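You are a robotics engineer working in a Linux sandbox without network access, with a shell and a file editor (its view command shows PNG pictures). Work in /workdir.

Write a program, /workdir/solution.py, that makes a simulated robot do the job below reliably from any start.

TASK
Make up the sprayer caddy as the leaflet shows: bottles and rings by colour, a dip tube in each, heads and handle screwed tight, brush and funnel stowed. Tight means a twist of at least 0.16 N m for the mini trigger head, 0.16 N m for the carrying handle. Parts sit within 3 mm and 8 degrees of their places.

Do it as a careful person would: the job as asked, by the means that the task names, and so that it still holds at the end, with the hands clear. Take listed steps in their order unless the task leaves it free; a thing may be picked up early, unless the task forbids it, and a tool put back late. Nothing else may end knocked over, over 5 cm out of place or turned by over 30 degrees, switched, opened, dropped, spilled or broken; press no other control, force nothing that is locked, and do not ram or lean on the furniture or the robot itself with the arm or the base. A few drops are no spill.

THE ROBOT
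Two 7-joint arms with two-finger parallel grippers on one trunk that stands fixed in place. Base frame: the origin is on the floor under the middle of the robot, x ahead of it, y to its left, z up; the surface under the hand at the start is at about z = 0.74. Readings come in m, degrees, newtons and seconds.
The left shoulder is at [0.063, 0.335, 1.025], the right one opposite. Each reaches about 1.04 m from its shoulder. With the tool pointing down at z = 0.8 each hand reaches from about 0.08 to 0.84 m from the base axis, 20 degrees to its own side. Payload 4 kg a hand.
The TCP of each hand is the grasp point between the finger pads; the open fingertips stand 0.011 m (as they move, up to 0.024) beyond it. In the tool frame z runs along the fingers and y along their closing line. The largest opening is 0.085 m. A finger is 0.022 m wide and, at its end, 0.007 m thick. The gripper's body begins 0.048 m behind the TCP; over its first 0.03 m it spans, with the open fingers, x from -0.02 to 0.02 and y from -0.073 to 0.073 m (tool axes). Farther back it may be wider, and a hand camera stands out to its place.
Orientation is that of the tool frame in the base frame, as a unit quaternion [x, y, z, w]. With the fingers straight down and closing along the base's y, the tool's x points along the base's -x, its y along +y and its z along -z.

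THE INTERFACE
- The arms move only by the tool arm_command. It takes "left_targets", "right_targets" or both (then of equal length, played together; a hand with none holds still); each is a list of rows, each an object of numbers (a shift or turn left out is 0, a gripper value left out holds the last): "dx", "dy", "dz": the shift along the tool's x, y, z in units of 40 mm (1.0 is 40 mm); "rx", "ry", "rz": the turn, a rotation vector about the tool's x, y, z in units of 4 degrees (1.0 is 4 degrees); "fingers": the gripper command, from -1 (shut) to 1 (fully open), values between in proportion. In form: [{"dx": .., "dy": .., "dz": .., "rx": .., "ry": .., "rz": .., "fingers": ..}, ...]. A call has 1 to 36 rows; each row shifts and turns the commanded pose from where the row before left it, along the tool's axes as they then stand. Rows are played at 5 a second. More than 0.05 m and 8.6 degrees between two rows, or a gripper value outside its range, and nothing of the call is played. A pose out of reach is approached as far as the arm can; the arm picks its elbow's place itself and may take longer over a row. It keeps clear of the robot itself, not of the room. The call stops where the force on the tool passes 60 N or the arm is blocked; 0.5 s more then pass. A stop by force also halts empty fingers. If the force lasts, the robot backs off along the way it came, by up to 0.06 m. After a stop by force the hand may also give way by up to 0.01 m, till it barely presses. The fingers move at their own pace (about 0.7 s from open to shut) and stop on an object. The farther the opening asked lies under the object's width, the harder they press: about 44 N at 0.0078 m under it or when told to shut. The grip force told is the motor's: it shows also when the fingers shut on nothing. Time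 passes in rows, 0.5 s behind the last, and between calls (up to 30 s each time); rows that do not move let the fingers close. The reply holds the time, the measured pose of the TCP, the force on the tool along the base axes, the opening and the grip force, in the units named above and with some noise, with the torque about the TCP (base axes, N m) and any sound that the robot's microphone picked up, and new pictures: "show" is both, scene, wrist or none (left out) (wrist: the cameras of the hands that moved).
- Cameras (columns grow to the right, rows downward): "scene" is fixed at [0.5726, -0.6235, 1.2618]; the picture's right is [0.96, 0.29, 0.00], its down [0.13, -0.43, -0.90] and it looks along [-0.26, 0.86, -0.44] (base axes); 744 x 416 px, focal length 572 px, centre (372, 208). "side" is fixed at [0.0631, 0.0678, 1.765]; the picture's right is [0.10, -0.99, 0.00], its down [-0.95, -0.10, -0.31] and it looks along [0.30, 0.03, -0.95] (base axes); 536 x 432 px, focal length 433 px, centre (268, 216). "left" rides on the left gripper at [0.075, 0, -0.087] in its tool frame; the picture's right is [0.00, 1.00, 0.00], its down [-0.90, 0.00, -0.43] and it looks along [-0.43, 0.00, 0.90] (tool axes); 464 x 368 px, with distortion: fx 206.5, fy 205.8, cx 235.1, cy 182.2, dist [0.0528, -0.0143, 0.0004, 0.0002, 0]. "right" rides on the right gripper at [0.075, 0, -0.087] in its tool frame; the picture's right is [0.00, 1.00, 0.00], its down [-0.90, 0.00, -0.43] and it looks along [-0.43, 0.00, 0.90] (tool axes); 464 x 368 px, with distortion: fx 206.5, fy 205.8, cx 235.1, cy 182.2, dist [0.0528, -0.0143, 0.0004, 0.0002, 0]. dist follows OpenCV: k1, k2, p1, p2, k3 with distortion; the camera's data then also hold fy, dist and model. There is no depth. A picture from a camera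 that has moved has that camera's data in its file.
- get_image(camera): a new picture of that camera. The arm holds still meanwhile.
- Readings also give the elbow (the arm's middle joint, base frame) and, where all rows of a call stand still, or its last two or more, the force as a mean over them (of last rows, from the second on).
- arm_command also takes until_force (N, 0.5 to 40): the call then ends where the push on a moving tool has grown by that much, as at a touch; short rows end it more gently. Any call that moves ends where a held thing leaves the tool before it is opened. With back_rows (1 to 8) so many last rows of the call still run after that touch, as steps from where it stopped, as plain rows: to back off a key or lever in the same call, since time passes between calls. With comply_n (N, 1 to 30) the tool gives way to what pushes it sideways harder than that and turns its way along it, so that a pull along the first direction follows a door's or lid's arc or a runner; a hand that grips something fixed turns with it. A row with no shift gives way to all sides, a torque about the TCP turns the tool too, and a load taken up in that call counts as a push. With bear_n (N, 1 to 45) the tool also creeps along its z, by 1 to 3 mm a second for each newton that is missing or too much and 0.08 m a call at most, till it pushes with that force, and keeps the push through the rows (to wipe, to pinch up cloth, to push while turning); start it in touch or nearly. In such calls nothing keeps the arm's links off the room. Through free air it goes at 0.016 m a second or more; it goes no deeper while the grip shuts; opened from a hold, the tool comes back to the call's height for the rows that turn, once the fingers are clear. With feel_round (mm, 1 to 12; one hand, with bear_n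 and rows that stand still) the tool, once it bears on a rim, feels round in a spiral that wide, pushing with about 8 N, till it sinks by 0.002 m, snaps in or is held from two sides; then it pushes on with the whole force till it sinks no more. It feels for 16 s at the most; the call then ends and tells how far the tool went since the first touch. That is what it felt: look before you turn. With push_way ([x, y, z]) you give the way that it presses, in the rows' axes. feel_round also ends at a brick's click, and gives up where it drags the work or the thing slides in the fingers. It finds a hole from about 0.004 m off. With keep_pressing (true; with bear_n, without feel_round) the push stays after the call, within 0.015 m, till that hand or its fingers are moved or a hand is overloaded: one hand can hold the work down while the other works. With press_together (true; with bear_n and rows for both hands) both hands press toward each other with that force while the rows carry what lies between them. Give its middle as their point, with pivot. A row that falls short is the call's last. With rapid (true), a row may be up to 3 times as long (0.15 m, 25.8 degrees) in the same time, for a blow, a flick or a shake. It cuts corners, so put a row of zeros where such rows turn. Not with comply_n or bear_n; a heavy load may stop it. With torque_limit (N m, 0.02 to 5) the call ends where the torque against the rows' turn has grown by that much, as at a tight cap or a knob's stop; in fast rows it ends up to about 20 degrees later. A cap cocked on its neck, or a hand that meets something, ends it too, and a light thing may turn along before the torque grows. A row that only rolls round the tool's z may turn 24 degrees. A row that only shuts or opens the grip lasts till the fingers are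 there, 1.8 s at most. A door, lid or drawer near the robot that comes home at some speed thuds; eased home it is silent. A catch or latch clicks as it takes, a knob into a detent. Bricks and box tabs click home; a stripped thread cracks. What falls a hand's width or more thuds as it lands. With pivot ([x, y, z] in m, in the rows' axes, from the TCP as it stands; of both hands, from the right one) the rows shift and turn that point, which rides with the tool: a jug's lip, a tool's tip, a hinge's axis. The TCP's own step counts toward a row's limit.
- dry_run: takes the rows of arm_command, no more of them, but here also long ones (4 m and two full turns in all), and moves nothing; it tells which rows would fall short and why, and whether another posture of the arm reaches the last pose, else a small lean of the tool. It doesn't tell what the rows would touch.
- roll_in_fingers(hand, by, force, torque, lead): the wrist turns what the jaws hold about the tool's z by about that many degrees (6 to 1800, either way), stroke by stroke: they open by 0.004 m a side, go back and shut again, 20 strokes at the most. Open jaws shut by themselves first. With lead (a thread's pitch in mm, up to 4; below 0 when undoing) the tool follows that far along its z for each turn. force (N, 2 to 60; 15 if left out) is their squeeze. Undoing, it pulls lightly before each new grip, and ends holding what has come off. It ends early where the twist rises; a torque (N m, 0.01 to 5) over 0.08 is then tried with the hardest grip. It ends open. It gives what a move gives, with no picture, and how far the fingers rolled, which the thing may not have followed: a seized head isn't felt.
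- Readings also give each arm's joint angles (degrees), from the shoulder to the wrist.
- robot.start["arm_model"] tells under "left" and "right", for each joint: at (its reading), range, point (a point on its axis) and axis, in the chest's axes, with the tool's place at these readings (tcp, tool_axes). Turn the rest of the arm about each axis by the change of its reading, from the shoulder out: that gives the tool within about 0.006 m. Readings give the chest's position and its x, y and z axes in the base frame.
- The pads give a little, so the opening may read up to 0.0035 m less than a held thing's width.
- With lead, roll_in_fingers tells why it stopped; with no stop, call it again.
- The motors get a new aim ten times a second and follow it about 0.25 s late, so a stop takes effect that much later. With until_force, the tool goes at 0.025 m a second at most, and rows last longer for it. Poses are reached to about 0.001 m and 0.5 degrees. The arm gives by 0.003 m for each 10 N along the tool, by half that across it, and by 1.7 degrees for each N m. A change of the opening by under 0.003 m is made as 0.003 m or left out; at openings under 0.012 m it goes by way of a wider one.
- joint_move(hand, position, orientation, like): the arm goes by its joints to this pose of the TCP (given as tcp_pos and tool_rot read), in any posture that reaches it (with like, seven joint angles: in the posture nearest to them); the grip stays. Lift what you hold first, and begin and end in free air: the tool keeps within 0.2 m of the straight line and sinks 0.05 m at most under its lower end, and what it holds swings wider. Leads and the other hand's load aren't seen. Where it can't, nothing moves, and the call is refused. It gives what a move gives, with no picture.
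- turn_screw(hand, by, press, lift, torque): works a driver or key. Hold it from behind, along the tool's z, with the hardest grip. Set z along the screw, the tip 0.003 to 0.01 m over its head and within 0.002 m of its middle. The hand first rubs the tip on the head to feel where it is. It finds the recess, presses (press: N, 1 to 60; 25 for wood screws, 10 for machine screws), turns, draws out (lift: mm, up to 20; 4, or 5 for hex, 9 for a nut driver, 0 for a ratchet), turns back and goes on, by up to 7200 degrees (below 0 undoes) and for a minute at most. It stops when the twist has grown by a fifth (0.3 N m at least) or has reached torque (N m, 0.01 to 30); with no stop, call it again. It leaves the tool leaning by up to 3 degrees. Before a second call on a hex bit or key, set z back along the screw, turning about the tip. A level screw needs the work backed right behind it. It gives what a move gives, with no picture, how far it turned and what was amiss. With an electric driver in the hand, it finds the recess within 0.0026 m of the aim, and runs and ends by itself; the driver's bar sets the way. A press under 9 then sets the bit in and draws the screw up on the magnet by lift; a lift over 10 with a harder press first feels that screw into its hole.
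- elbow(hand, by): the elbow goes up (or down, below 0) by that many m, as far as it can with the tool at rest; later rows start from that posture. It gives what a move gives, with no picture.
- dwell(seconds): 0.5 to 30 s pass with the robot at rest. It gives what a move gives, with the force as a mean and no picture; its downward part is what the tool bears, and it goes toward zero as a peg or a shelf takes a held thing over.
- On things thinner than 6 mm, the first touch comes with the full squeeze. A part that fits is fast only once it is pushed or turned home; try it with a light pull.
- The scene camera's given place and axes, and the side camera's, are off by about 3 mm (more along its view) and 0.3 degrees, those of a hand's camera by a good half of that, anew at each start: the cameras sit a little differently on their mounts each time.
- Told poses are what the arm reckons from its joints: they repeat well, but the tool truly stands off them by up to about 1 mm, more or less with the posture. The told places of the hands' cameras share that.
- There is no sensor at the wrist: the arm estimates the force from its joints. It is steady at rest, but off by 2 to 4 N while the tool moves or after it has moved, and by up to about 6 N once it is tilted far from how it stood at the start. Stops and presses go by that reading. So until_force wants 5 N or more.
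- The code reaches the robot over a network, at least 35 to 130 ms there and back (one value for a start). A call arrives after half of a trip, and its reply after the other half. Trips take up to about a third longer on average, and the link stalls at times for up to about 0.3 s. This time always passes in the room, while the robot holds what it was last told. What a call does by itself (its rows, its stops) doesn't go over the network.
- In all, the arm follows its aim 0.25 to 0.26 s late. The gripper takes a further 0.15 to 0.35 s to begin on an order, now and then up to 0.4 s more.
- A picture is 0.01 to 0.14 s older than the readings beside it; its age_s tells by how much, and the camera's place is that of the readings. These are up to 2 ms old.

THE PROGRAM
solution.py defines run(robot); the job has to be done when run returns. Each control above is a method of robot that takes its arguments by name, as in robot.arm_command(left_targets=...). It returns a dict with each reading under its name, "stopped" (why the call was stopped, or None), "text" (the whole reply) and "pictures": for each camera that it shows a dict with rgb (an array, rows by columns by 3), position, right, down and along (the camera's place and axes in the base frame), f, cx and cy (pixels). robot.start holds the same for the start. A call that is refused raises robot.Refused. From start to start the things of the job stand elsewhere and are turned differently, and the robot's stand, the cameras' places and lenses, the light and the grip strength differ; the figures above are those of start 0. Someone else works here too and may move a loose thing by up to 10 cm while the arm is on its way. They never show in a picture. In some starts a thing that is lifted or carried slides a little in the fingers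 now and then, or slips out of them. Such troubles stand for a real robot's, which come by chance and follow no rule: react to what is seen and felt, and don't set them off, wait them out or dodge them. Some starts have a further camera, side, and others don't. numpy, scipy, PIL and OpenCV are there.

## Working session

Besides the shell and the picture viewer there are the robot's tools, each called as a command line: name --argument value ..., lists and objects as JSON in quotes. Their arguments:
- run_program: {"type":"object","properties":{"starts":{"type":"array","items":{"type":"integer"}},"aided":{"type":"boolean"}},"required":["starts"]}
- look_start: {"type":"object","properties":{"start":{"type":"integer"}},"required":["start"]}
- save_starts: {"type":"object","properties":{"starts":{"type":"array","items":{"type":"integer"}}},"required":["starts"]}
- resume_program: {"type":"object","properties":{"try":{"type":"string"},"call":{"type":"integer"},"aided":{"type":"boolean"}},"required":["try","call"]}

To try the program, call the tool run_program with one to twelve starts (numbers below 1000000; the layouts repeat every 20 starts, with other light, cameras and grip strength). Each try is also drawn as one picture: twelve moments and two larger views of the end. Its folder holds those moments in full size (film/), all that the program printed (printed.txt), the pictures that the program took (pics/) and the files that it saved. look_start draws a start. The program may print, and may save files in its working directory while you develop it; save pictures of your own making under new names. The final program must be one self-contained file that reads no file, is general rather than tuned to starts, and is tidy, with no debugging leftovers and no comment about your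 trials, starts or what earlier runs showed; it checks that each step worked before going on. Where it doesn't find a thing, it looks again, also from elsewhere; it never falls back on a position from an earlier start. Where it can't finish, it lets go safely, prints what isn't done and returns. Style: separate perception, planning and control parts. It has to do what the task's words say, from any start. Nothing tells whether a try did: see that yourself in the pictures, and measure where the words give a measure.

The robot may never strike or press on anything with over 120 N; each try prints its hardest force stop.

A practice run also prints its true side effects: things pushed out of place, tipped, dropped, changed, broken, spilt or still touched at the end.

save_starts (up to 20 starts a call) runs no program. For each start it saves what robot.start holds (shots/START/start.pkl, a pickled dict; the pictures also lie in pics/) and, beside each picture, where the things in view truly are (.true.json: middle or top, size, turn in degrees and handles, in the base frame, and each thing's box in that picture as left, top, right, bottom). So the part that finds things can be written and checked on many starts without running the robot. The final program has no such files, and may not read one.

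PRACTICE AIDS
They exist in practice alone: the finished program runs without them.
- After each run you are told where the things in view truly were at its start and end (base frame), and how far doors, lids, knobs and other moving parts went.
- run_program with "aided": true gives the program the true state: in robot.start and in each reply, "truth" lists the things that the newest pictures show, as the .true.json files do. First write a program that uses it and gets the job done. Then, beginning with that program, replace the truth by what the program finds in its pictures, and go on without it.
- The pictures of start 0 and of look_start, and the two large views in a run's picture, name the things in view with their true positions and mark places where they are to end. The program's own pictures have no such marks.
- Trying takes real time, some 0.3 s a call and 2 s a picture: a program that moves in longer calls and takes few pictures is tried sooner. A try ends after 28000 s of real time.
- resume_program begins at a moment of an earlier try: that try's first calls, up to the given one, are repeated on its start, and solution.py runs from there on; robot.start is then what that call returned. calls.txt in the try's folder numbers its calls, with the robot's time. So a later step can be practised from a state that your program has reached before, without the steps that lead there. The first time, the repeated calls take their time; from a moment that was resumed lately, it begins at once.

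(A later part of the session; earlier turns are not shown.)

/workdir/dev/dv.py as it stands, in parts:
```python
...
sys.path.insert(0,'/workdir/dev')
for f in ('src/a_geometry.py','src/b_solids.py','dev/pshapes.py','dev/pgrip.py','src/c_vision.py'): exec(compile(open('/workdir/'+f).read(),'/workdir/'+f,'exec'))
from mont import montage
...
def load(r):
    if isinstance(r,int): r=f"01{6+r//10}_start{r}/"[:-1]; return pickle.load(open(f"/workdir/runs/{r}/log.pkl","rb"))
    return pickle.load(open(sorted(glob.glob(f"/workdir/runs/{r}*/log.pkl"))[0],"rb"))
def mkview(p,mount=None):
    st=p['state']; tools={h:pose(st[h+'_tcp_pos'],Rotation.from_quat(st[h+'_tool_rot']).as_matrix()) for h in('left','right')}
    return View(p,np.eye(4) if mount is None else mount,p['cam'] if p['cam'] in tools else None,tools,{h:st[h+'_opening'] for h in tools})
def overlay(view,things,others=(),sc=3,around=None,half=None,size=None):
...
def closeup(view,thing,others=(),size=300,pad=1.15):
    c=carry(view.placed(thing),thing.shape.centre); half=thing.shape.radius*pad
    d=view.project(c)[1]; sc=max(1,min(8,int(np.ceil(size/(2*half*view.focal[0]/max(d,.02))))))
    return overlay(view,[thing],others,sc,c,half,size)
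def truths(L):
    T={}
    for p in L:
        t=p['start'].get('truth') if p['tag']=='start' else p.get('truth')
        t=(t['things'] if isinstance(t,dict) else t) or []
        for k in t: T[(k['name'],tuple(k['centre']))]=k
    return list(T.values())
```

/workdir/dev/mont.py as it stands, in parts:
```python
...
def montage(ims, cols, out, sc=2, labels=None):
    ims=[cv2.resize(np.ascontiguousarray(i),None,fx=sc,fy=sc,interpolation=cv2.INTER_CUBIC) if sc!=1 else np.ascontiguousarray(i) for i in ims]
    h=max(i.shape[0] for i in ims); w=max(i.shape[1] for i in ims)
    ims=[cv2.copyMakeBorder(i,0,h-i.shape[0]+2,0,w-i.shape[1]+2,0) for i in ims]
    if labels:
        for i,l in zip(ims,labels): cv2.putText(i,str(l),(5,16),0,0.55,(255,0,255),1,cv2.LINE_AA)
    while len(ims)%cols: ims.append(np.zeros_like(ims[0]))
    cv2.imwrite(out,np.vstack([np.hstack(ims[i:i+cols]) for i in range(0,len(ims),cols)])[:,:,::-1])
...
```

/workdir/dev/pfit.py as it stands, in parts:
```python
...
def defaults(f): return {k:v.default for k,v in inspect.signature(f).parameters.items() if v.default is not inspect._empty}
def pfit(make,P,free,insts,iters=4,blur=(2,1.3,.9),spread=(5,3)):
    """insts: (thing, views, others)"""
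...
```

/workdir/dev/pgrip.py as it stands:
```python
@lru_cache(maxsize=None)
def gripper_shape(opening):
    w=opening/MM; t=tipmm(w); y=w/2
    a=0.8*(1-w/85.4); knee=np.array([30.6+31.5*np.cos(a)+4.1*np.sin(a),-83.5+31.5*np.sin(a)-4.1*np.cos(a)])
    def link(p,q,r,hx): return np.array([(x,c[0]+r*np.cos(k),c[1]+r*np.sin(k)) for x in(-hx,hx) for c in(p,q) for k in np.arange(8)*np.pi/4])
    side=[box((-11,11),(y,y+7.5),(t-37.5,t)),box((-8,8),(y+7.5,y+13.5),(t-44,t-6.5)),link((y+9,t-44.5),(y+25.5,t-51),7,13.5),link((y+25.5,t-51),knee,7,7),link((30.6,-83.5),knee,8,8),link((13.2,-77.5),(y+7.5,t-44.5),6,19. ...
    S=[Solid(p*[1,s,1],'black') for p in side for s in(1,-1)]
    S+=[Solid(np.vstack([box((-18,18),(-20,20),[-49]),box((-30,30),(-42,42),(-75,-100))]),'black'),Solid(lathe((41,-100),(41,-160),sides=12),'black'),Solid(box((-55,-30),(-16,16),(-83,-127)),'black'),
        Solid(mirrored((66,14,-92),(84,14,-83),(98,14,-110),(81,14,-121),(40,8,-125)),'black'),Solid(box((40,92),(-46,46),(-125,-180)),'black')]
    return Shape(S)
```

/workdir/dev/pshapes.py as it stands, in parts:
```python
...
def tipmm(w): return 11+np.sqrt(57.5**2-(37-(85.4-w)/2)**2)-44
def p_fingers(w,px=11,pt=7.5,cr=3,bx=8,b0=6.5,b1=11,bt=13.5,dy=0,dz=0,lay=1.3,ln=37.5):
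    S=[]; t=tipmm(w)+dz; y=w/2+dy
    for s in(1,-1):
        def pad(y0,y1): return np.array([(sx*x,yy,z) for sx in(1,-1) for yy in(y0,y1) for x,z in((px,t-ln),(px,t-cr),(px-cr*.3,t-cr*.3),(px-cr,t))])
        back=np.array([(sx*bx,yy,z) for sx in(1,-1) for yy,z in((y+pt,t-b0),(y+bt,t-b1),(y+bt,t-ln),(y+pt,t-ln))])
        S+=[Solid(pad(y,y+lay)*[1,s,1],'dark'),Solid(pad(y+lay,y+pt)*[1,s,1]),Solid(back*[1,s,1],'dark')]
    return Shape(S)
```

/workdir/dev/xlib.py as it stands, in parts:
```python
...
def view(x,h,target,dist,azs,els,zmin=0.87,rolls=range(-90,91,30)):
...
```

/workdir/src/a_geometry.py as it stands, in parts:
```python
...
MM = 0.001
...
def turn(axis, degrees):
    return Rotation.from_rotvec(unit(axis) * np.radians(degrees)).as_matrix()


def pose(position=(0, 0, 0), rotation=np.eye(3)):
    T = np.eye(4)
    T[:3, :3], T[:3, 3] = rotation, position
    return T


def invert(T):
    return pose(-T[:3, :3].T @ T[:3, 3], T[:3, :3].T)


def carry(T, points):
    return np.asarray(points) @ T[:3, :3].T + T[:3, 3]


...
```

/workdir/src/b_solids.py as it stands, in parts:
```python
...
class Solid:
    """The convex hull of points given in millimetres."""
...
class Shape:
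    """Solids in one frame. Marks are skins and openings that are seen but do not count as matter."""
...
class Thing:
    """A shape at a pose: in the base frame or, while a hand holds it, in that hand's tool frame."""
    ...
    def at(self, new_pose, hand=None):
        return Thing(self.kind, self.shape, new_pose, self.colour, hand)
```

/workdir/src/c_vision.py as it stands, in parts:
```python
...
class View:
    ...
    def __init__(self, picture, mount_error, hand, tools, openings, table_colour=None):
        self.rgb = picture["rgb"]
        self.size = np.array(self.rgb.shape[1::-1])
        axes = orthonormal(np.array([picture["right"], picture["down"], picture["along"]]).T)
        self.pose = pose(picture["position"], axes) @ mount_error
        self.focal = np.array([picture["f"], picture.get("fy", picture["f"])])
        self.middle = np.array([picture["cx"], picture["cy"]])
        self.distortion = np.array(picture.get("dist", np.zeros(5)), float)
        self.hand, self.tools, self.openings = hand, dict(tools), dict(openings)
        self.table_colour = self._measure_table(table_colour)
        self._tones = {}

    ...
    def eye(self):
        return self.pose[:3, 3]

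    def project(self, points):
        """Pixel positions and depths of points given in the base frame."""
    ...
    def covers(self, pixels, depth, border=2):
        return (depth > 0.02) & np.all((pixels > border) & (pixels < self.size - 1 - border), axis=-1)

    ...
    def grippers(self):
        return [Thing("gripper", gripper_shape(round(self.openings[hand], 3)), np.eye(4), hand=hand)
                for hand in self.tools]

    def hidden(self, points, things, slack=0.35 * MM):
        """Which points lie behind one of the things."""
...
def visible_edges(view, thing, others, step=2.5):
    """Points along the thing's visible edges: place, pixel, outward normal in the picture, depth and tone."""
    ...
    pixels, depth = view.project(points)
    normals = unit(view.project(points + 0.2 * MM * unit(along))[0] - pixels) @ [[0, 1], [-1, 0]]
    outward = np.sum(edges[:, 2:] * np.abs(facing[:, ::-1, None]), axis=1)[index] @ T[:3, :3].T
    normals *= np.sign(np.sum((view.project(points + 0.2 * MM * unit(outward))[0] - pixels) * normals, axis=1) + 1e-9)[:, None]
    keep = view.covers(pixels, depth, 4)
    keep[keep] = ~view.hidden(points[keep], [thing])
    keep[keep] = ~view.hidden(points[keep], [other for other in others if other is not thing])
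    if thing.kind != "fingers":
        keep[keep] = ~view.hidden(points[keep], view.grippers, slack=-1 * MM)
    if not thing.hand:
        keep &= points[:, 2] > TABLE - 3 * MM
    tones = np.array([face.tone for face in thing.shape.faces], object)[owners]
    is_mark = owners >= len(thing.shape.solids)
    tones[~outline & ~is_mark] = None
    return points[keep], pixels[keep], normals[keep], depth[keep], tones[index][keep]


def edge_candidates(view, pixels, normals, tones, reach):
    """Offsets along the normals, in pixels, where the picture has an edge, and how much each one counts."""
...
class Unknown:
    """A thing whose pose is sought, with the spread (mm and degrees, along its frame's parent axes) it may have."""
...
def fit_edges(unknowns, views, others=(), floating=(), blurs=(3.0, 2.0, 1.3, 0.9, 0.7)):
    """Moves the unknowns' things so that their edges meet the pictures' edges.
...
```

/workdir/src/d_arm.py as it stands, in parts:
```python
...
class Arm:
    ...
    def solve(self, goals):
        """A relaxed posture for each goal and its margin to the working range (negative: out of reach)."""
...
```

View /workdir/v/m.png

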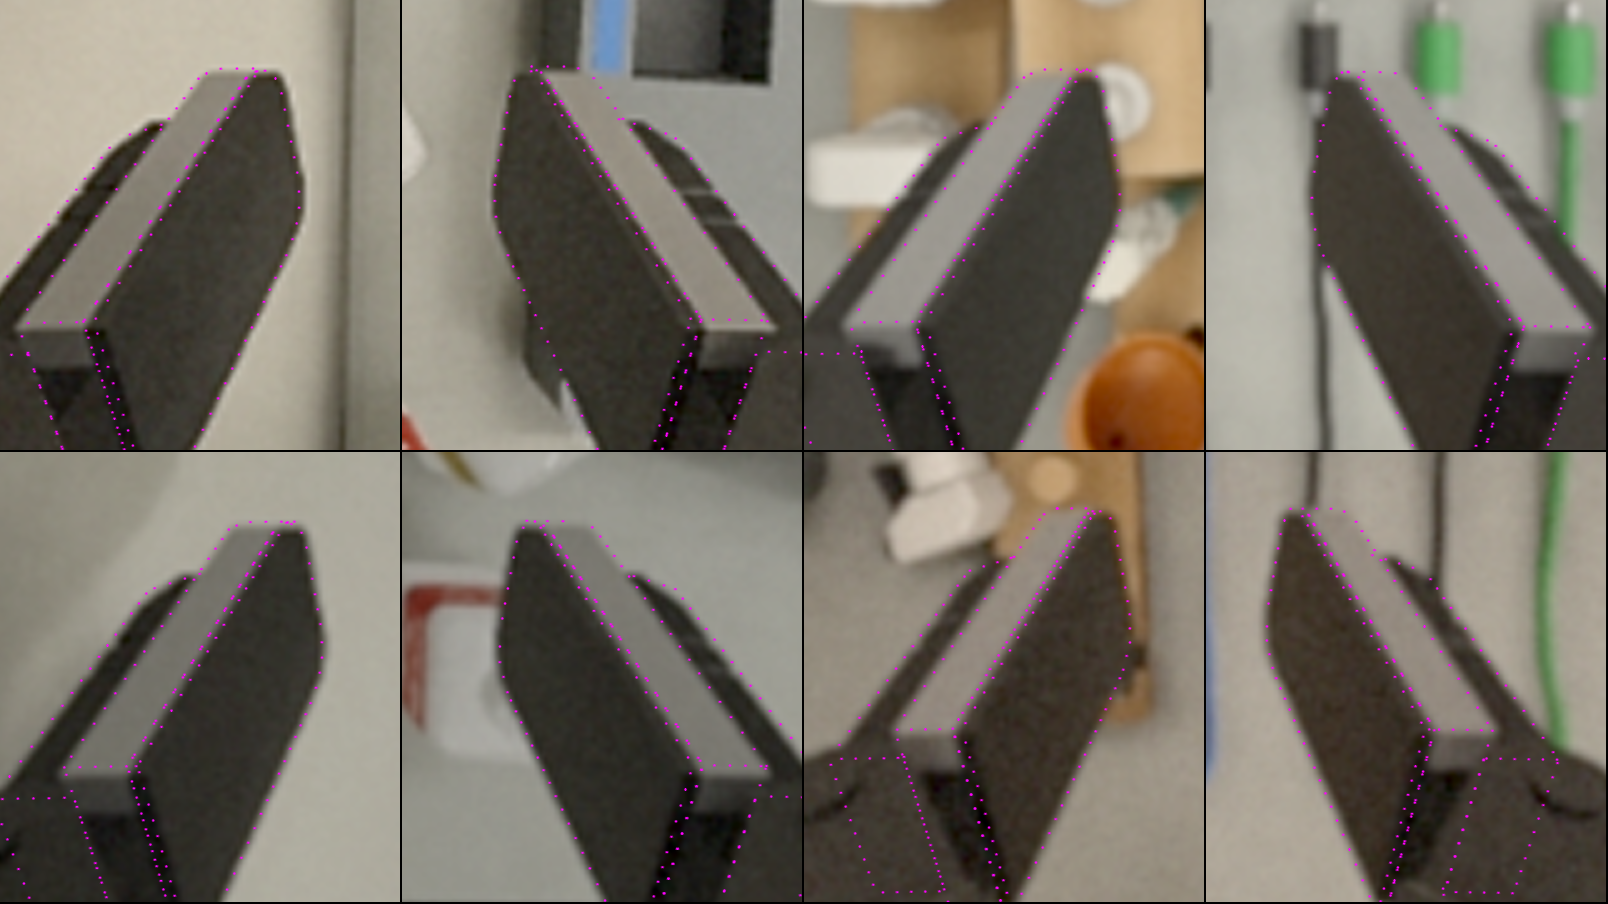

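```bash
cd /workdir/dev; python - <<'E'
s=open('pshapes.py').read()
i=s.index('def p_fingers')
s=s[:i]+'''def p_fingers(w,px=11,pt=7.5,bx=7.5,b0=6.5,b1=11,bt=13.2,dy=0,dz=0,lay=1.2,ln=37.5,bl=30):
    S=[]; t=tipmm(w)+dz; y=w/2+dy
    for s in(1,-1):
        back=np.array([(sx*bx,yy,z) for sx in(1,-1) for yy,z in((y+pt,t-b0),(y+bt,t-b1),(y+bt,t-ln),(y+pt,t-ln))])
        S+=[Solid(box((-px,px),(y,y+lay),(t-ln,t))*[1,s,1],'dark'),Solid(box((-px,px),(y+lay,y+pt),(t-ln,t))*[1,s,1]),Solid(back*[1,s,1],'dark')]
    return Shape(S)
'''
open('pshapes.py','w').write(s)
s=open('../src/c_vision.py').read()
s=s.replace('''        keep[keep] = ~view.hidden(points[keep], view.grippers, slack=-1 * MM)
''','''        keep[keep] = ~view.hidden(points[keep], view.grippers, slack=-1 * MM)
    else:
        keep &= carry(invert(T), points)[:, 2] > thing.shape.low[2] + 1 * MM
''')
open('../src/c_vision.py','w').write(s)
E
cat > t1.py <<'E'
from pfit import *
insts=[];other=[]
for s in range(20):
    L=load(s)
    for idx,o in (((3,5),(7,8)),((4,12),(14,15))):
        V=[mkview(L[i]) for i in idx]; h=V[0].hand
        th=Thing('fingers',p_fingers(85.3),np.eye(4),hand=h)
        fit_edges([Unknown(th,2.0,0.02,pivot=[0.075,0,-0.087])],V,blurs=(4,3,2,1.3))
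        insts.append((th,V,[])); other.append([mkview(L[i]) for i in o])
print(np.array([[v.openings[v.hand] for v in V+o] for (_,V,_),o in zip(insts,other)])[:6]*1000)
P=dict(defaults(p_fingers),w=85.3)
P=pfit(p_fingers,P,['px','pt','bx','b0','b1','bt','lay'],insts,spread=(2,0.02))
D=np.array([carry(t.pose,[0,0,0])/MM for t,_,_ in insts]); print(D.mean(0),D.std(0))
for k in (0,1):
    E=[]
    for (t,_,_),o in zip(insts,other):
        v=o[k]; th=Thing('fingers',p_fingers(**{**P,'w':v.openings[v.hand]/MM}),t.pose.copy(),hand=t.hand)
        u=Unknown(th,2.0,0.02,pivot=[0.075,0,-0.087]); fit_edges([u],[v],blurs=(1.3,.9,.7)); E.append(np.r_[(th.pose-t.pose)[:3,3]/MM,u.support])
    print(np.median(E,0),np.std(E,0))
ims=[]
for t,V,_ in insts[::7]:
    V[0].rgb=(255*(V[0].rgb/255.)**.6).astype(np.uint8)
    im=overlay(V[0],[t],sc=5); ims+= [im[1000:1450,500:900],im[1000:1450,1450:1850]]
montage(ims[:8],4,'/workdir/v/m.png',1)
E
time python t1.py
```

```text
[[85.3 85.3 40.  14.7]
 [85.3 85.3 40.  14.7]
 [85.3 85.3 39.7 14.9]
 [85.3 85.3 40.  15.1]
 [85.2 85.2 40.  15.1]
 [85.2 85.2 40.  15.1]]
0 support 0.576
1 support 0.699
2 support 0.75
3 support 0.753
px=11.94(±0.01), pt=5.49(±0.02), bx=7.84(±0.02), b0=6.61(±0.04), b1=11.40(±0.13), bt=12.17(±0.02), lay=0.42(±0.01)
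[ 0.83  -0.163  0.547] [1.455 1.094 2.268]
[ 1.351  0.049 -0.909  0.673] [0.367 0.218 0.613 0.027]
[ 3.127 -0.009 -4.665  0.614] [0.313 0.222 0.82  0.021]
real	0m8.842s
user	0m8.849s
sys	0m0.264s
```

View /workdir/v/m.png

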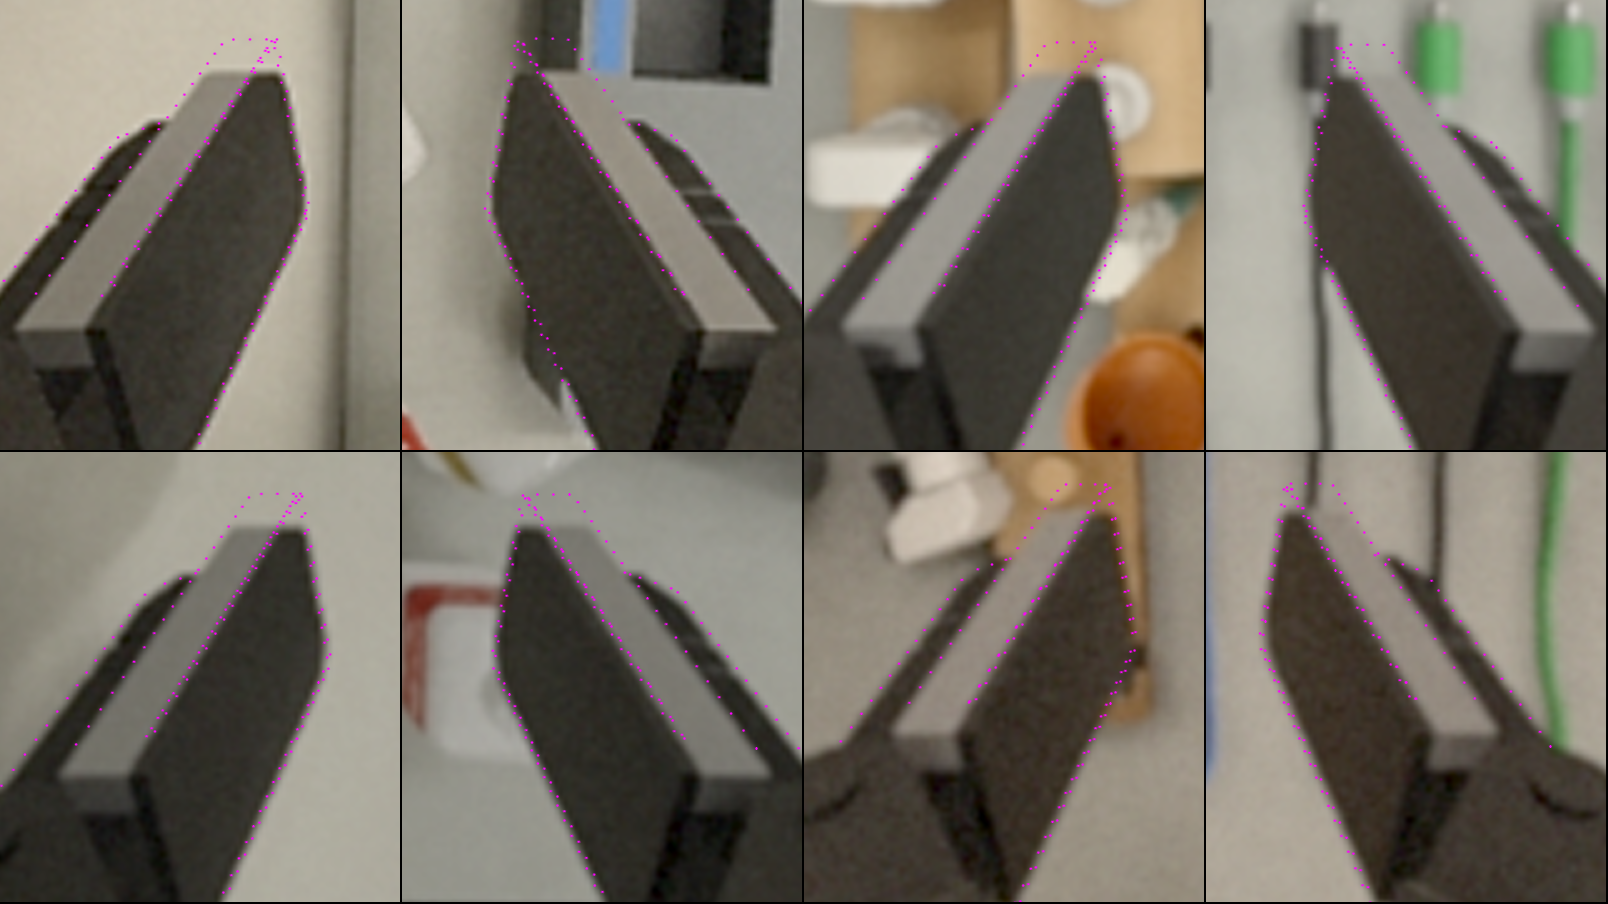

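```bash
cd /workdir/dev; python - <<'E'
s=open('pshapes.py').read()
i=s.index('def p_fingers')
s=s[:i]+'''def p_fingers(w,px=11.3,pt=6.6,cr=5,bx=8,b0=6.8,b1=11,bt=12.6,dy=0,dz=0,lay=1.2,ln=37.5):
    S=[]; t=tipmm(w)+dz; y=w/2+dy
    for s in(1,-1):
        def pad(y0,y1): return np.array([(sx*x,yy,z) for sx in(1,-1) for yy in(y0,y1) for x,z in[(px,t-ln)]+[(px-cr+cr*np.cos(a),t-cr+cr*np.sin(a)) for a in np.radians([0,30,60,90])]])
        back=np.array([(sx*bx,yy,z) for sx in(1,-1) for yy,z in((y+pt,t-b0),(y+bt,t-b1),(y+bt,t-ln),(y+pt,t-ln))])
        S+=[Solid(pad(y,y+lay)*[1,s,1],'dark'),Solid(pad(y+lay,y+pt)*[1,s,1]),Solid(back*[1,s,1],'dark')]
    return Shape(S)
'''
open('pshapes.py','w').write(s)
s=open('../src/c_vision.py').read()
s=s.replace('''        keep &= carry(invert(T), points)[:, 2] > thing.shape.low[2] + 1 * MM
''','''        local = carry(invert(T), points)
        keep &= (local[:, 2] > thing.shape.low[2] + 0.1 * MM) | (local[:, 0] > thing.shape.high[0] - 0.1 * MM)
''')
open('../src/c_vision.py','w').write(s)
E
cat > t1.py <<'E'
from pfit import *
insts=[];other=[]
for s in range(20):
    L=load(s)
    for idx,o in (((3,5),(7,8)),((4,12),(14,15))):
        V=[mkview(L[i]) for i in idx]; h=V[0].hand
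        th=Thing('fingers',p_fingers(85.3),np.eye(4),hand=h)
        fit_edges([Unknown(th,2.0,0.02,pivot=[0.075,0,-0.087])],V,blurs=(4,3,2,1.3))
        insts.append((th,V,[])); other.append([mkview(L[i]) for i in o])
P=dict(defaults(p_fingers),w=85.3)
for dy in (0,0.4):
  P['dy']=dy
  P=pfit(p_fingers,P,['px','pt','cr','bx','b0','b1','bt','lay','ln'],insts,spread=(2,0.02))
  D=np.array([carry(t.pose,[0,0,0])/MM for t,_,_ in insts]); print(D.mean(0),D.std(0))
  for k in (0,1):
    E=[]
    for (t,_,_),o in zip(insts,other):
        v=o[k]; th=Thing('fingers',p_fingers(**{**P,'w':v.openings[v.hand]/MM}),t.pose.copy(),hand=t.hand)
        u=Unknown(th,2.0,0.02,pivot=[0.075,0,-0.087]); fit_edges([u],[v],blurs=(1.3,.9,.7)); E.append(np.r_[(th.pose-t.pose)[:3,3]/MM,u.support])
    print(np.median(E,0),np.std(E,0))
ims=[]
for t,V,_ in insts[::7]:
    V[0].rgb=(255*(V[0].rgb/255.)**.6).astype(np.uint8)
    im=overlay(V[0],[t],sc=5); ims+= [im[1000:1450,500:900],im[1000:1450,1450:1850]]
montage(ims[:8],4,'/workdir/v/m.png',1)
E
time python t1.py
```

```text
0 support 0.722
1 support 0.758
2 support 0.742
3 support 0.723
px=11.85(±0.01), pt=5.72(±0.01), cr=6.31(±0.03), bx=8.20(±0.01), b0=7.08(±0.04), b1=11.03(±0.09), bt=12.14(±0.01), lay=0.78(±0.01), ln=38.56(±0.04)
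[ 0.576 -0.161  0.15 ] [1.455 1.093 2.244]
[ 1.186  0.054 -1.825  0.763] [0.339 0.219 0.418 0.029]
[ 2.86  -0.002 -3.743  0.758] [0.371 0.218 0.464 0.026]
0 support 0.752
1 support 0.79
2 support 0.789
3 support 0.773
px=12.32(±0.01), pt=5.50(±0.01), cr=7.08(±0.03), bx=8.18(±0.02), b0=7.78(±0.05), b1=10.69(±0.11), bt=12.28(±0.02), lay=0.44(±0.01), ln=39.41(±0.03)
[-0.09  -0.166  1.284] [1.465 1.101 2.256]
[ 0.825  0.053 -1.219  0.702] [0.35  0.22  0.494 0.027]
[ 1.862 -0.008 -2.55   0.622] [0.345 0.229 0.483 0.019]
real	0m16.950s
user	0m16.946s
sys	0m0.252s
```

View /workdir/v/m.png

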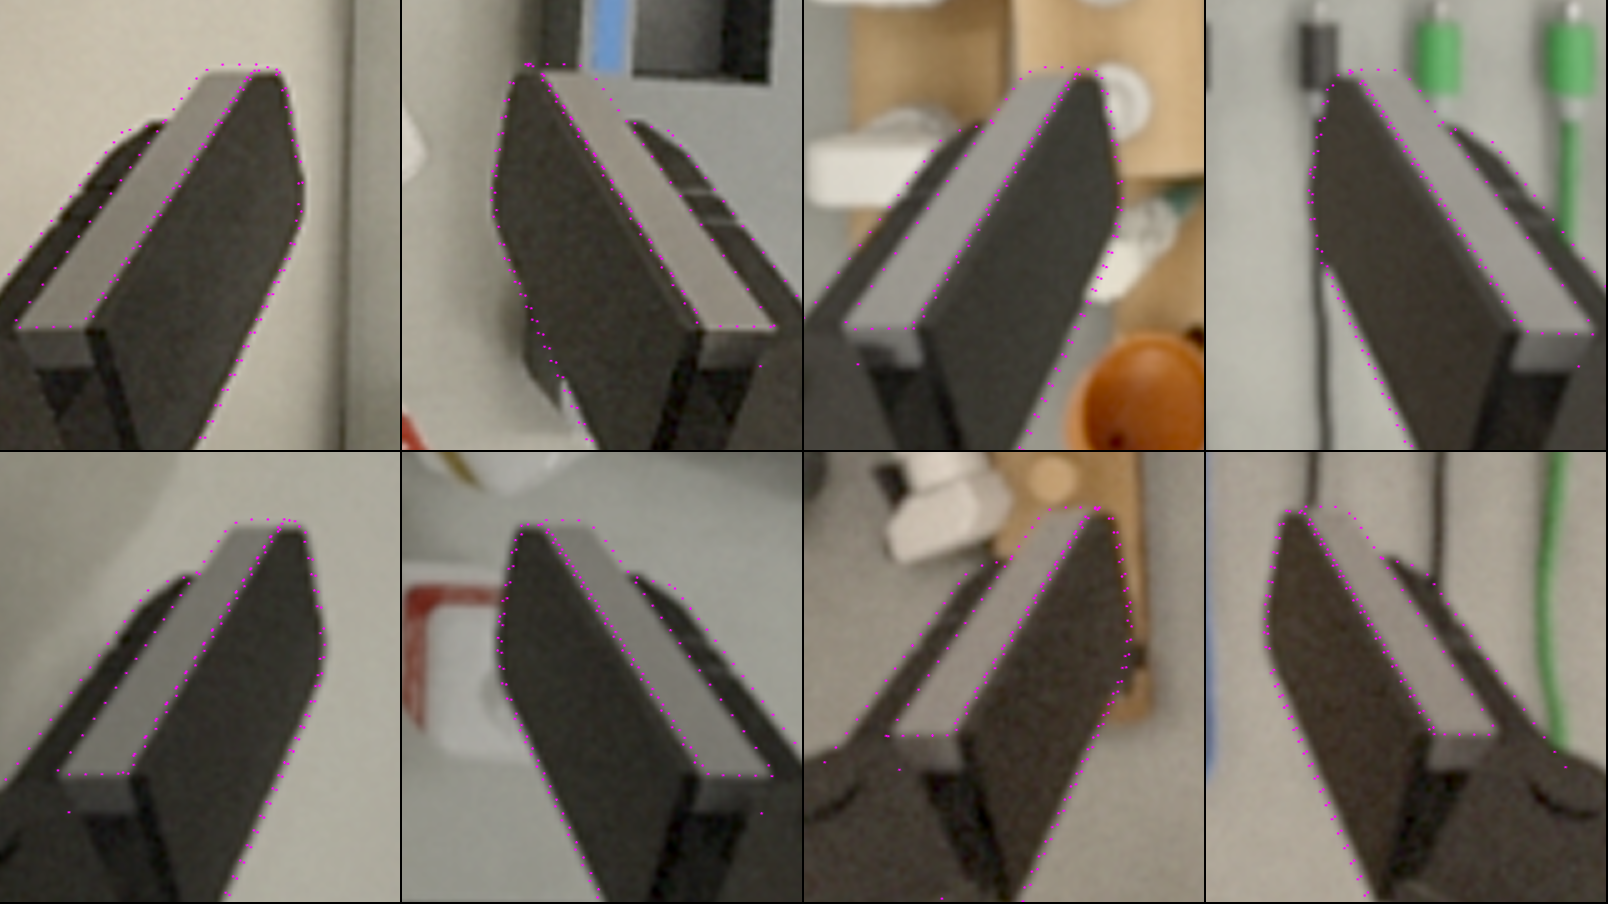

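```bash
cd /workdir/dev; sed -i 's/def p_fingers(w,px=11.3,pt=6.6,cr=5,bx=8,b0=6.8,b1=11,bt=12.6,dy=0,dz=0,lay=1.2,ln=37.5)/def p_fingers(w,px=11.4,pt=6.0,cr=5.2,bx=8.2,b0=7.0,b1=11,bt=12.1,dy=0.8,dz=0,lay=0.9,ln=37.8)/' pshapes.py
cat >> dv.py <<'E'
def calib(views):
    h=views[0].hand
    th=Thing('fingers',p_fingers(views[0].openings[h]/MM),np.eye(4),hand=h)
    u=Unknown(th,2.0,0.02,pivot=[0.075,0,-0.087]); fit_edges([u],views,blurs=(4,3,2,1.3,.9,.7))
    C=invert(views[0].tools[h])@views[0].pose
    return invert(C)@invert(th.pose)@C,u
def true_things(L):
    out=[]
    for k in truths(L):
        n=k['name']; c=n.split()[0]
        if k['tilt']>3: continue
        T=pose([*k['centre'][:2],k['foot_top_z'][0]],turn(Z,k['yaw']))
        if 'caddy' in n: out.append(Thing('caddy',SH('caddy'),T))
        elif 'bottle' in n: out.append(Thing('bottle',SH('bottle',c),T,c))
        elif 'ring' in n: out.append(Thing('ring',SH('ring',c),T,c))
        elif 'tube' in n: out.append(Thing('tube',SH('tube'),T))
        elif 'brush' in n: out.append(Thing('brush',SH('brush'),T))
        elif 'funnel' in n: out.append(Thing('funnel',SH('funnel'),T))
    return out
@lru_cache(maxsize=None)
def SH(k,*a): return globals()['p_'+k](*a)
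E
cat > t2.py <<'E'
from pfit import *
R=[];F=[]
for s in range(20):
    L=load(s); TT=true_things(L)
    for cal,idx in (((3,5),(1,3,5,6,9,10,11)),((4,12),(2,4,12,13,16,17,18,19))):
        M,u=calib([mkview(L[i]) for i in cal]); F.append(np.r_[M[:3,3]/MM,u.support])
        # joint mount fit against true things
        V=[mkview(L[i],M) for i in idx]; tot=np.zeros(6)
        for blur in (3,2,1.3,.9,.7):
            Js=[];P=[];W=[]
            for v in V:
                for th in TT:
                    if th.kind not in('caddy','ring','bottle'): continue
                    pts,px,nm,d,tones=visible_edges(v,th,TT)
                    if len(px)<5: continue
                    rays=(px-v.middle)/v.focal; pull=np.c_[nm,-np.sum(nm*rays,1)]*(v.focal[0]/d)[:,None]
                    loc=carry(invert(v.pose),pts); Js.append(-np.c_[pull*MM,np.cross(loc,pull)*np.radians(1)])
                    p,w=edge_candidates(v,px,nm,tones,np.ceil(2.5*blur)); P.append(p);W.append(w)
            J=np.vstack(Js);P=np.vstack(P);W=np.vstack(W); ch=np.zeros(6)
            for _ in range(6):
                o=W*np.exp(-.5*((P-(J@ch)[:,None])/blur)**2); t=o.sum(1); tg=(o*P).sum(1)/np.maximum(t,1e-9); Wt=J.T*t/(t+.12)
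                ch=np.linalg.solve(Wt@J+1e-3*np.eye(6),Wt@tg)
            tot+=ch
            for v in V: v.pose=v.pose@pose(ch[:3]*MM,Rotation.from_rotvec(np.radians(ch[3:])).as_matrix())
        R.append(tot)
R=np.array(R);F=np.array(F); print(F.mean(0),F.std(0),F.min(0)); 
for h in (0,1):
    print(R[h::2].mean(0),R[h::2].std(0))
    E=R[h::2]; at=np.c_[E[:,0]+110*np.radians(E[:,4]),E[:,1]-110*np.radians(E[:,3]),E[:,2]]; print(' at fingers',at.mean(0),at.std(0))
E
time python t2.py
```

```text
Traceback (most recent call last):
  File "/workdir/dev/t2.py", line 19, in <module>
    J=np.vstack(Js);P=np.vstack(P);W=np.vstack(W); ch=np.zeros(6)
ValueError: need at least one array to concatenate

real	0m1.390s
user	0m1.476s
sys	0m0.096s
```

```bash
cd /workdir/dev; python - <<'E'
from dv import *
for s in (0,1,2):
    L=load(s); print(len(truths(L)),len(true_things(L)))
    M,u=calib([mkview(L[i]) for i in (3,5)]); print(M,u.support)
    print([ (k['name'],k.get('tilt')) for k in truths(L)][:3], [type(p.get('truth')) for p in L][:4])
E
```

```text
16 15
[[ 1.     0.    -0.     0.001]
 [-0.     1.     0.    -0.001]
 [ 0.    -0.     1.     0.002]
 [ 0.     0.     0.     1.   ]] 0.7624662038369372
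[('sprayer caddy', 0), ('blue square bottle', 0), ('blue neck ring', 0)] [<class 'NoneType'>, <class 'list'>, <class 'list'>, <class 'list'>]
16 15
[[ 1.    -0.     0.    -0.001]
 [ 0.     1.     0.     0.001]
 [-0.    -0.     1.    -0.002]
 [ 0.     0.     0.     1.   ]] 0.7842406025997439
[('sprayer caddy', 0), ('blue square bottle', 0), ('blue neck ring', 0)] [<class 'NoneType'>, <class 'list'>, <class 'list'>, <class 'list'>]
16 15
[[ 1.     0.    -0.     0.001]
 [-0.     1.     0.    -0.001]
 [ 0.    -0.     1.    -0.002]
 [ 0.     0.     0.     1.   ]] 0.7873932789359411
[('sprayer caddy', 0), ('blue square bottle', 0), ('blue neck ring', 0)] [<class 'NoneType'>, <class 'list'>, <class 'list'>, <class 'list'>]
```

```bash
cd /workdir/dev; sed -i 's/            tot+=ch/            tot+=ch; print(s,blur,len(J),ch) if s<2 else 0/' t2.py; python t2.py 2>&1 | head -20
```

```text
0 3 7557 [-2.651  0.654  0.159 -0.044  0.433 -0.383]
0 2 7520 [-0.073 -0.202  0.346 -0.027  0.013  0.011]
0 1.3 7538 [-0.025 -0.149  0.218 -0.009 -0.002 -0.004]
0 0.9 7598 [-0.039 -0.035  0.066  0.002  0.004 -0.   ]
0 0.7 7605 [-0.086 -0.047 -0.    -0.01   0.015  0.007]
Traceback (most recent call last):
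  File "/workdir/dev/t2.py", line 19, in <module>
    J=np.vstack(Js);P=np.vstack(P);W=np.vstack(W); ch=np.zeros(6)
ValueError: need at least one array to concatenate
```

```bash
cd /workdir/dev; python - <<'E'
from dv import *
L=load(0); TT=true_things(L)
M,u=calib([mkview(L[i]) for i in (4,12)]); print(M,u.support)
v=mkview(L[13],M); print(v.pose, v.tools, v.openings)
for th in TT[:3]: print(th.kind,len(visible_edges(v,th,TT)[0]), len(visible_edges(v,th,[])[0]))
print(v.hidden(np.array([[.43,.18,.775]]),v.grippers[:1],slack=-.001),v.hidden(np.array([[.43,.18,.775]]),v.grippers[1:],slack=-.001))
E
```

```text
[[ 1.     0.    -0.    -0.001]
 [-0.     1.     0.    -0.001]
 [ 0.    -0.     1.    -0.003]
 [ 0.     0.     0.     1.   ]] 0.7759196593268501
[[ 0.002 -0.903 -0.429  0.452]
 [-1.    -0.002 -0.002 -0.018]
 [ 0.001  0.429 -0.903  1.111]
 [ 0.     0.     0.     1.   ]] {'left': array([[ 1.   ,  0.   , -0.002,  0.4  ],
       [-0.   , -1.   , -0.002,  0.42 ],
       [-0.002,  0.002, -1.   ,  1.02 ],
       [ 0.   ,  0.   ,  0.   ,  1.   ]]), 'right': array([[ 1.   ,  0.002,  0.004,  0.375],
       [ 0.002, -1.   ,  0.   , -0.02 ],
       [ 0.004,  0.   , -1.   ,  1.02 ],
       [ 0.   ,  0.   ,  0.   ,  1.   ]])} {'left': 0.0853, 'right': 0.0853}
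caddy 0 0
bottle 0 0
ring 0 0
[False] [ True]
```

```bash
cd /workdir/dev; python - <<'E'
s=open('pgrip.py').read()
s=s.replace("def gripper_shape(opening):","def gripper_shape(opening,whole=True):").replace("    return Shape(S)","    return Shape(S if whole else S[:-4])")
open('pgrip.py','w').write(s)
s=open('../src/c_vision.py').read()
s=s.replace('''gripper_shape(round(self.openings[hand], 3)), np.eye(4), hand=hand)''','''gripper_shape(round(self.openings[hand], 3), hand != self.hand), np.eye(4), hand=hand)''')
open('../src/c_vision.py','w').write(s)
E
sed -i 's/; print(s,blur,len(J),ch) if s<2 else 0//' t2.py; echo "print(R.round(2)[:12])" >> t2.py; time python t2.py
```

```text
[ 0.161  0.113 -0.857  0.747] [1.106 0.951 2.523 0.055] [-2.495 -2.037 -7.933  0.595]
[-0.51  -0.04   0.488 -0.106  0.144 -0.008] [0.775 0.375 0.417 0.126 0.157 0.135]
 at fingers [-0.233  0.164  0.488] [0.615 0.281 0.417]
[-0.228  0.825 -0.186 -0.007  0.141 -0.004] [0.618 0.601 0.675 0.14  0.196 0.119]
 at fingers [ 0.042  0.838 -0.186] [0.436 0.523 0.675]
[[-2.87  0.22  0.79 -0.09  0.46 -0.37]
 [ 0.55  0.2  -0.25 -0.01 -0.04 -0.01]
 [-1.94 -0.57  1.15 -0.17  0.4  -0.09]
 [-0.39  1.18  1.35 -0.12  0.13 -0.03]
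 [-1.    0.71  0.22  0.2   0.11 -0.12]
 [ 0.11  1.1   0.4   0.12 -0.02  0.02]
 [-0.3  -0.    0.94 -0.15  0.23  0.08]
 [-0.33  1.87 -1.08  0.29 -0.01 -0.06]
 [-0.15  0.63  1.18 -0.08  0.17  0.05]
 [ 0.65 -0.34  0.13 -0.09  0.08 -0.01]
 [ 0.15  0.08  0.02 -0.13 -0.28 -0.23]
 [-0.07  0.63 -0.98 -0.16  0.37 -0.11]]
real	0m28.542s
user	0m28.657s
sys	0m0.464s
```

```bash
cd /workdir/dev; sed -i 's/self.middle = np.array(\[picture\["cx"\], picture\["cy"\]\])/self.middle = np.array([picture["cx"], picture["cy"]]) - 0.5/' ../src/c_vision.py; sed -i '$d' t2.py; python t2.py &
cat > t3.py <<'E'
from pfit import *
from collections import defaultdict
I=defaultdict(list)
for s in (0,1,3,4,6,8,9,12,13,15,17,18):
    L=load(s); TT=true_things(L)
    for cal,idx in (((3,5),(6,9,10,11)),((4,12),(16,17,18,19))):
        M,u=calib([mkview(L[i]) for i in cal])
        for i in idx:
            v=mkview(L[i],M)
            for th in TT:
                px,d=v.project(th.centre)
                if v.covers(px,d,40) and d<0.27 and len(visible_edges(v,th,TT)[0])>40 and (th.colour in(None,'green')):
                    t=th.at(th.pose.copy()); I[th.kind].append((t,[v],[o for o in TT if o is not th]))
print({k:len(v) for k,v in I.items()})
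ims=[]
for k,free in (('caddy','corner pocket s0 s1 sl hb hf yb yf stud half top'),('bottle','corner h sr sh neck l0 l1 bore'),('ring','r h ri'),('tube','knob fl f0 f1'),('brush','r h rb'),('funnel','r h c R Ri')):
    f=globals()['p_'+k]; print(k)
    P=pfit(f,defaults(f),free.split(),I[k][:16],iters=3,spread=((1,1,.3),(.2,.2,1)))
    ims+=[closeup(V[0],t,o,380) for t,V,o in I[k][:16][::max(1,len(I[k][:16])//2)][:2]]
montage(ims,4,'/workdir/v/m.png',1)
E
time python t3.py; wait
```

```text
{'caddy': 25, 'bottle': 16, 'ring': 11, 'funnel': 29, 'tube': 90, 'brush': 32}
caddy
0 support 0.82
1 support 0.876
2 support 0.882
corner=11.99(±0.12), pocket=21.60(±0.03), s0=74.97(±0.04), s1=84.24(±0.05), sl=20.17(±0.05), hb=6.33(±0.08), hf=5.02(±0.09), yb=66.05(±0.11), yf=63.93(±0.19), stud=3.58(±0.08), half=87.98(±0.04), top=34.76(±0.07)
bottle
0 support 0.677
1 support 0.701
2 support 0.711
corner=5.41(±0.12), h=72.09(±0.12), sr=15.33(±0.21), sh=77.36(±0.17), neck=9.72(±0.06), l0=35.07(±0.16), l1=65.87(±0.14), bore=7.51(±0.07)
ring
0 support 0.916
1 support 0.94
2 support 0.938
r=16.45(±0.08), h=8.27(±0.33), ri=10.49(±0.09)
tube
0 support 0.543
1 support 0.629
2 support 0.62
knob=5.25(±0.05), fl=9.98(±0.04), f0=85.64(±0.04), f1=85.25(±0.14)
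brush
0 support 0.58
1 support 0.599
2 support 0.605
r=5.37(±0.07), h=64.10(±0.28), rb=7.65(±0.04)
funnel
0 support 0.751
1 support 0.753
2 support 0.783
r=5.35(±0.15), h=33.72(±0.17), c=52.73(±0.14), R=21.00(±0.04), Ri=20.55(±0.04)
[-0.075 -0.125 -0.856  0.747] [1.106 0.951 2.527 0.055] [-2.741 -2.259 -7.988  0.595]
[-0.544  0.047  0.602 -0.015  0.09  -0.015] [0.78  0.382 0.403 0.126 0.157 0.135]
 at fingers [-0.371  0.076  0.602] [0.622 0.284 0.403]
[-0.351  0.826  0.278  0.056  0.063  0.025] [0.621 0.607 0.653 0.14  0.196 0.118]
 at fingers [-0.229  0.718  0.278] [0.437 0.524 0.653]
real	0m9.974s
user	0m9.716s
sys	0m0.163s
```

View /workdir/v/m.png

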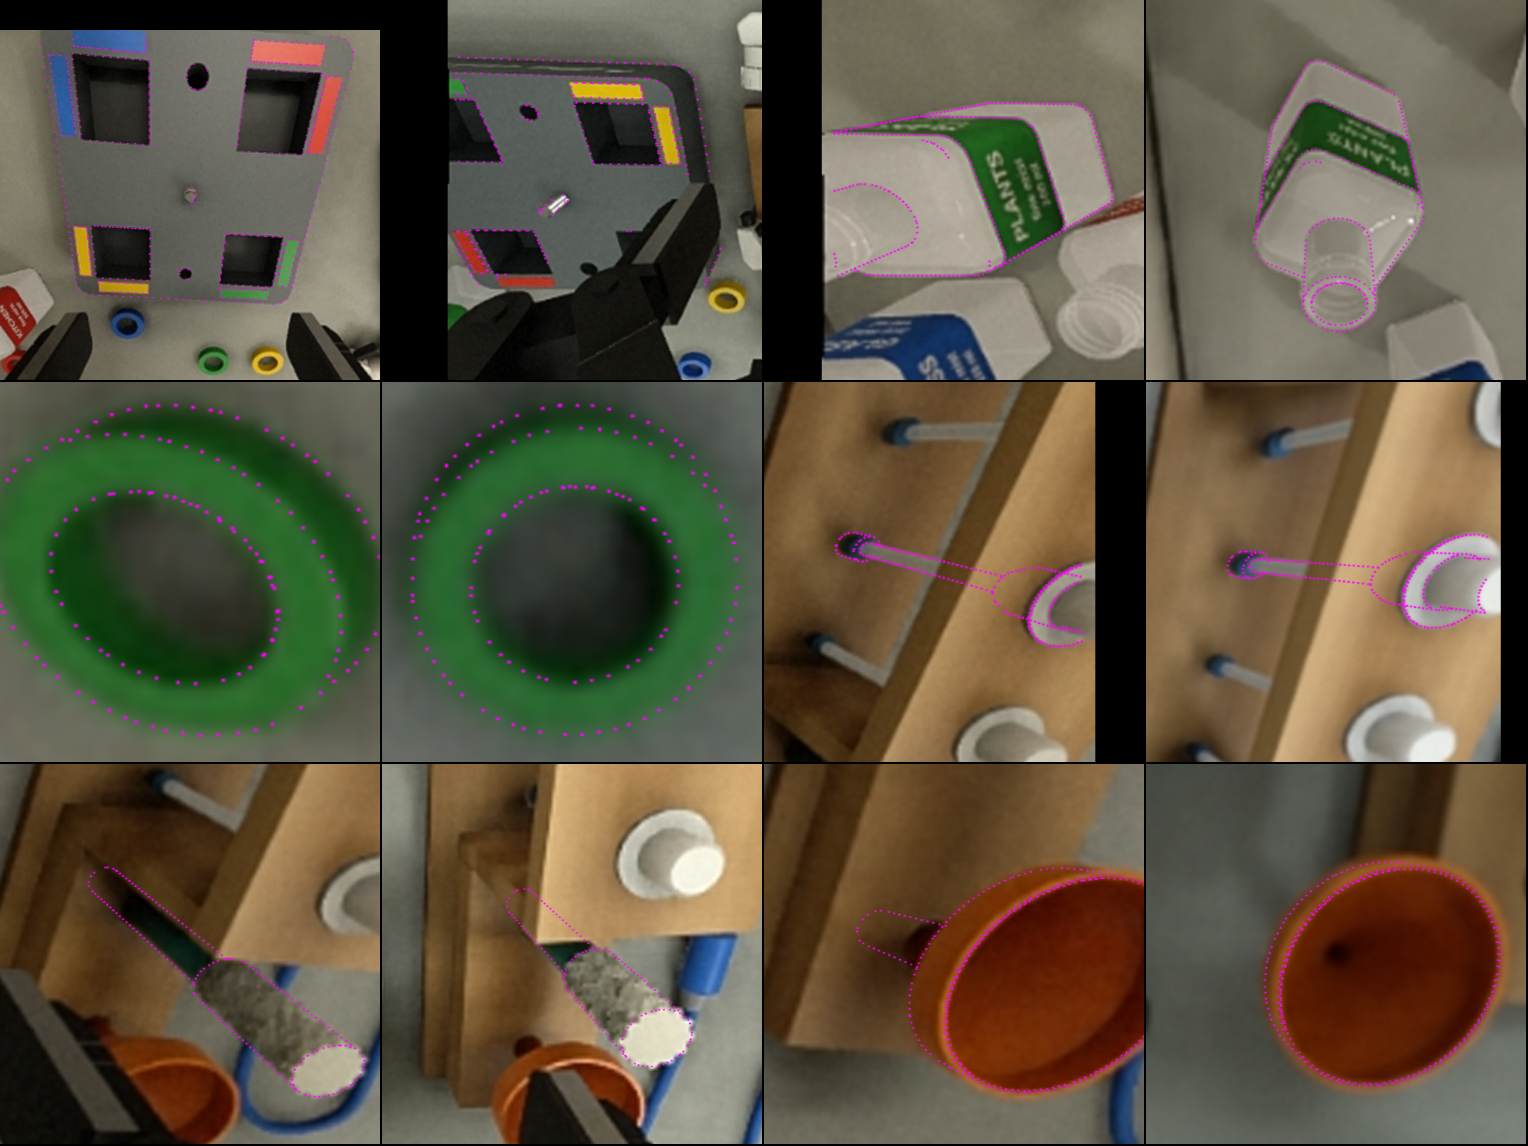

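```bash
cd /workdir/dev; cat > t3.py <<'E'
from pfit import *
A=load('005'); B=load('006'); L0=load(0)
M={'left':calib([mkview(L0[i]) for i in (3,5)])[0],'right':calib([mkview(L0[i]) for i in (4,12)])[0]}
def V(L,i): return mkview(L[i],M[L[i]['cam']])
def search(kind,S,views,hand,cands):
    best=None
    for T in cands:
        t=Thing(kind,S,T.copy(),hand=hand); u=Unknown(t,4,4); fit_edges([u],views,blurs=(5,3,2,1.3,.9))
        if best is None or u.support>best[0]: best=(u.support,t)
    print(kind,round(best[0],2),best[1].pose[:3,3]/MM); return best[1]
flip=turn(X,180)
ims=[]
def go(kind,L,idx,hand,cands,free,fix={},show=None):
    f=globals()['p_'+kind]; P={**defaults(f),**fix}; Vs=[V(L,i) for i in idx]
    t=search(kind,f(**P),Vs,hand,cands)
    I=[(t.at(t.pose.copy(),hand),[v],[]) for v in Vs]
    P=pfit(f,P,free.split(),I,iters=5,spread=(.7,.7))
    ims.extend(closeup(v[0],t,[],380,1.1) for t,v,o in I[:show])
go('tube',A,(19,20),'right',[pose([0,0,z*MM],flip) for z in range(100,125,5)],'fl f0 plug p0 p1 tip stem filt fh knob',dict(knob=5.5,f0=85,f1=86))
go('brush',A,(24,),'right',[pose([0,0,z*MM],flip) for z in range(90,125,5)],'r h rb')
go('funnel',A,(28,29),'right',[pose([0,0,z*MM],flip) for z in range(55,85,5)],'r r0 h c R')
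go('head',B,(6,7,8,9,10,11,5),'right',[pose([0,0,z*MM],flip@turn(Z,a)) for z in range(40,70,6) for a in(0,180)],'ch nr nh bore rad ax az bx bz tx tz fx fz1 fz0 ux uz wb wt wf n1 nz nzr t0x t0z t1x t1z t2x t2z t3x t3z tw')
go('handle',B,(15,16,17,18,14),'left',[pose([x*MM*sg,0,z*MM],turn(Y,-90*sg)@turn(Z,a)) for x in (60,75,90) for z in (8,15,22) for a in(90,) for sg in(1,-1)],'R h b0 b1 bh r top bl bw bt rad hole',show=3)
montage(ims,5,'/workdir/v/m.png',1)
E
time python t3.py
```

```text
tube 0.55 [  3.401   2.873 112.405]
0 support 0.553
1 support 0.606
2 support 0.625
3 support 0.614
4 support 0.623
fl=9.88(±0.18), f0=83.95(±0.30), plug=6.17(±0.19), p0=65.73(±0.35), p1=72.16(±1.31), tip=5.60(±0.22), stem=2.06(±0.12), filt=4.37(±0.12), fh=9.90(±0.17), knob=6.93(±0.40)
brush 0.81 [ -1.742   3.506 105.545]
0 support 0.813
1 support 0.814
2 support 0.797
3 support 0.8
4 support 0.801
r=5.92(±0.11), h=63.99(±0.43), rb=7.45(±0.20)
funnel 0.49 [-0.265  4.197 73.622]
0 support 0.793
1 support 0.848
2 support 0.843
3 support 0.844
4 support 0.859
r=4.31(±0.15), r0=4.18(±0.12), h=32.41(±0.32), c=54.73(±0.57), R=22.17(±0.18)
head 0.34 [-2.406  2.167 45.394]
0 support 0.365
1 support 0.386
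2 support 0.394
3 support 0.389
4 support 0.39
ch=12.81(±0.09), nr=11.32(±0.10), nh=26.08(±0.17), bore=10.57(±0.10), rad=2.58(±0.22), ax=-8.99(±0.74), az=28.33(±1.10), bx=-10.63(±0.33), bz=35.83(±1.03), tx=-1.98(±0.73), tz=45.00(±0.49), fx=22.47(±0.31), fz1=40.68(±0.31), fz0=34.13(±0.38), ux=4.62(±1.62), uz=27.94(±0.51), wb=7.61(±0.27), wt=6.06(±0.41), wf=4.21(±0.24), n1=35.67(±0.26), nz=36.88(±0.20), nzr=5.38(±0.08), t0x=17.16(±0.32), t0z=28.11(±0.40), t1x=24.22(±0.24), t1z=31.42(±0.31), t2x=31.01(±0.23), t2z=9.80(±0.17), t3x=27.22(±0.25), t3z=9.31(±0.17), tw=4.63(±0.11)
handle 0.36 [-74.366   0.552   7.014]
0 support 0.507
1 support 0.691
2 support 0.715
3 support 0.718
4 support 0.721
R=19.15(±0.10), h=4.86(±0.16), b0=9.50(±0.21), b1=6.79(±0.18), bh=30.62(±0.25), r=6.79(±0.06), top=150.01(±0.34), bl=32.00(±0.24), bw=8.10(±0.21), bt=17.41(±0.19), rad=4.25(±0.37), hole=4.57(±0.11)
real	0m9.868s
user	0m9.869s
sys	0m0.158s
```

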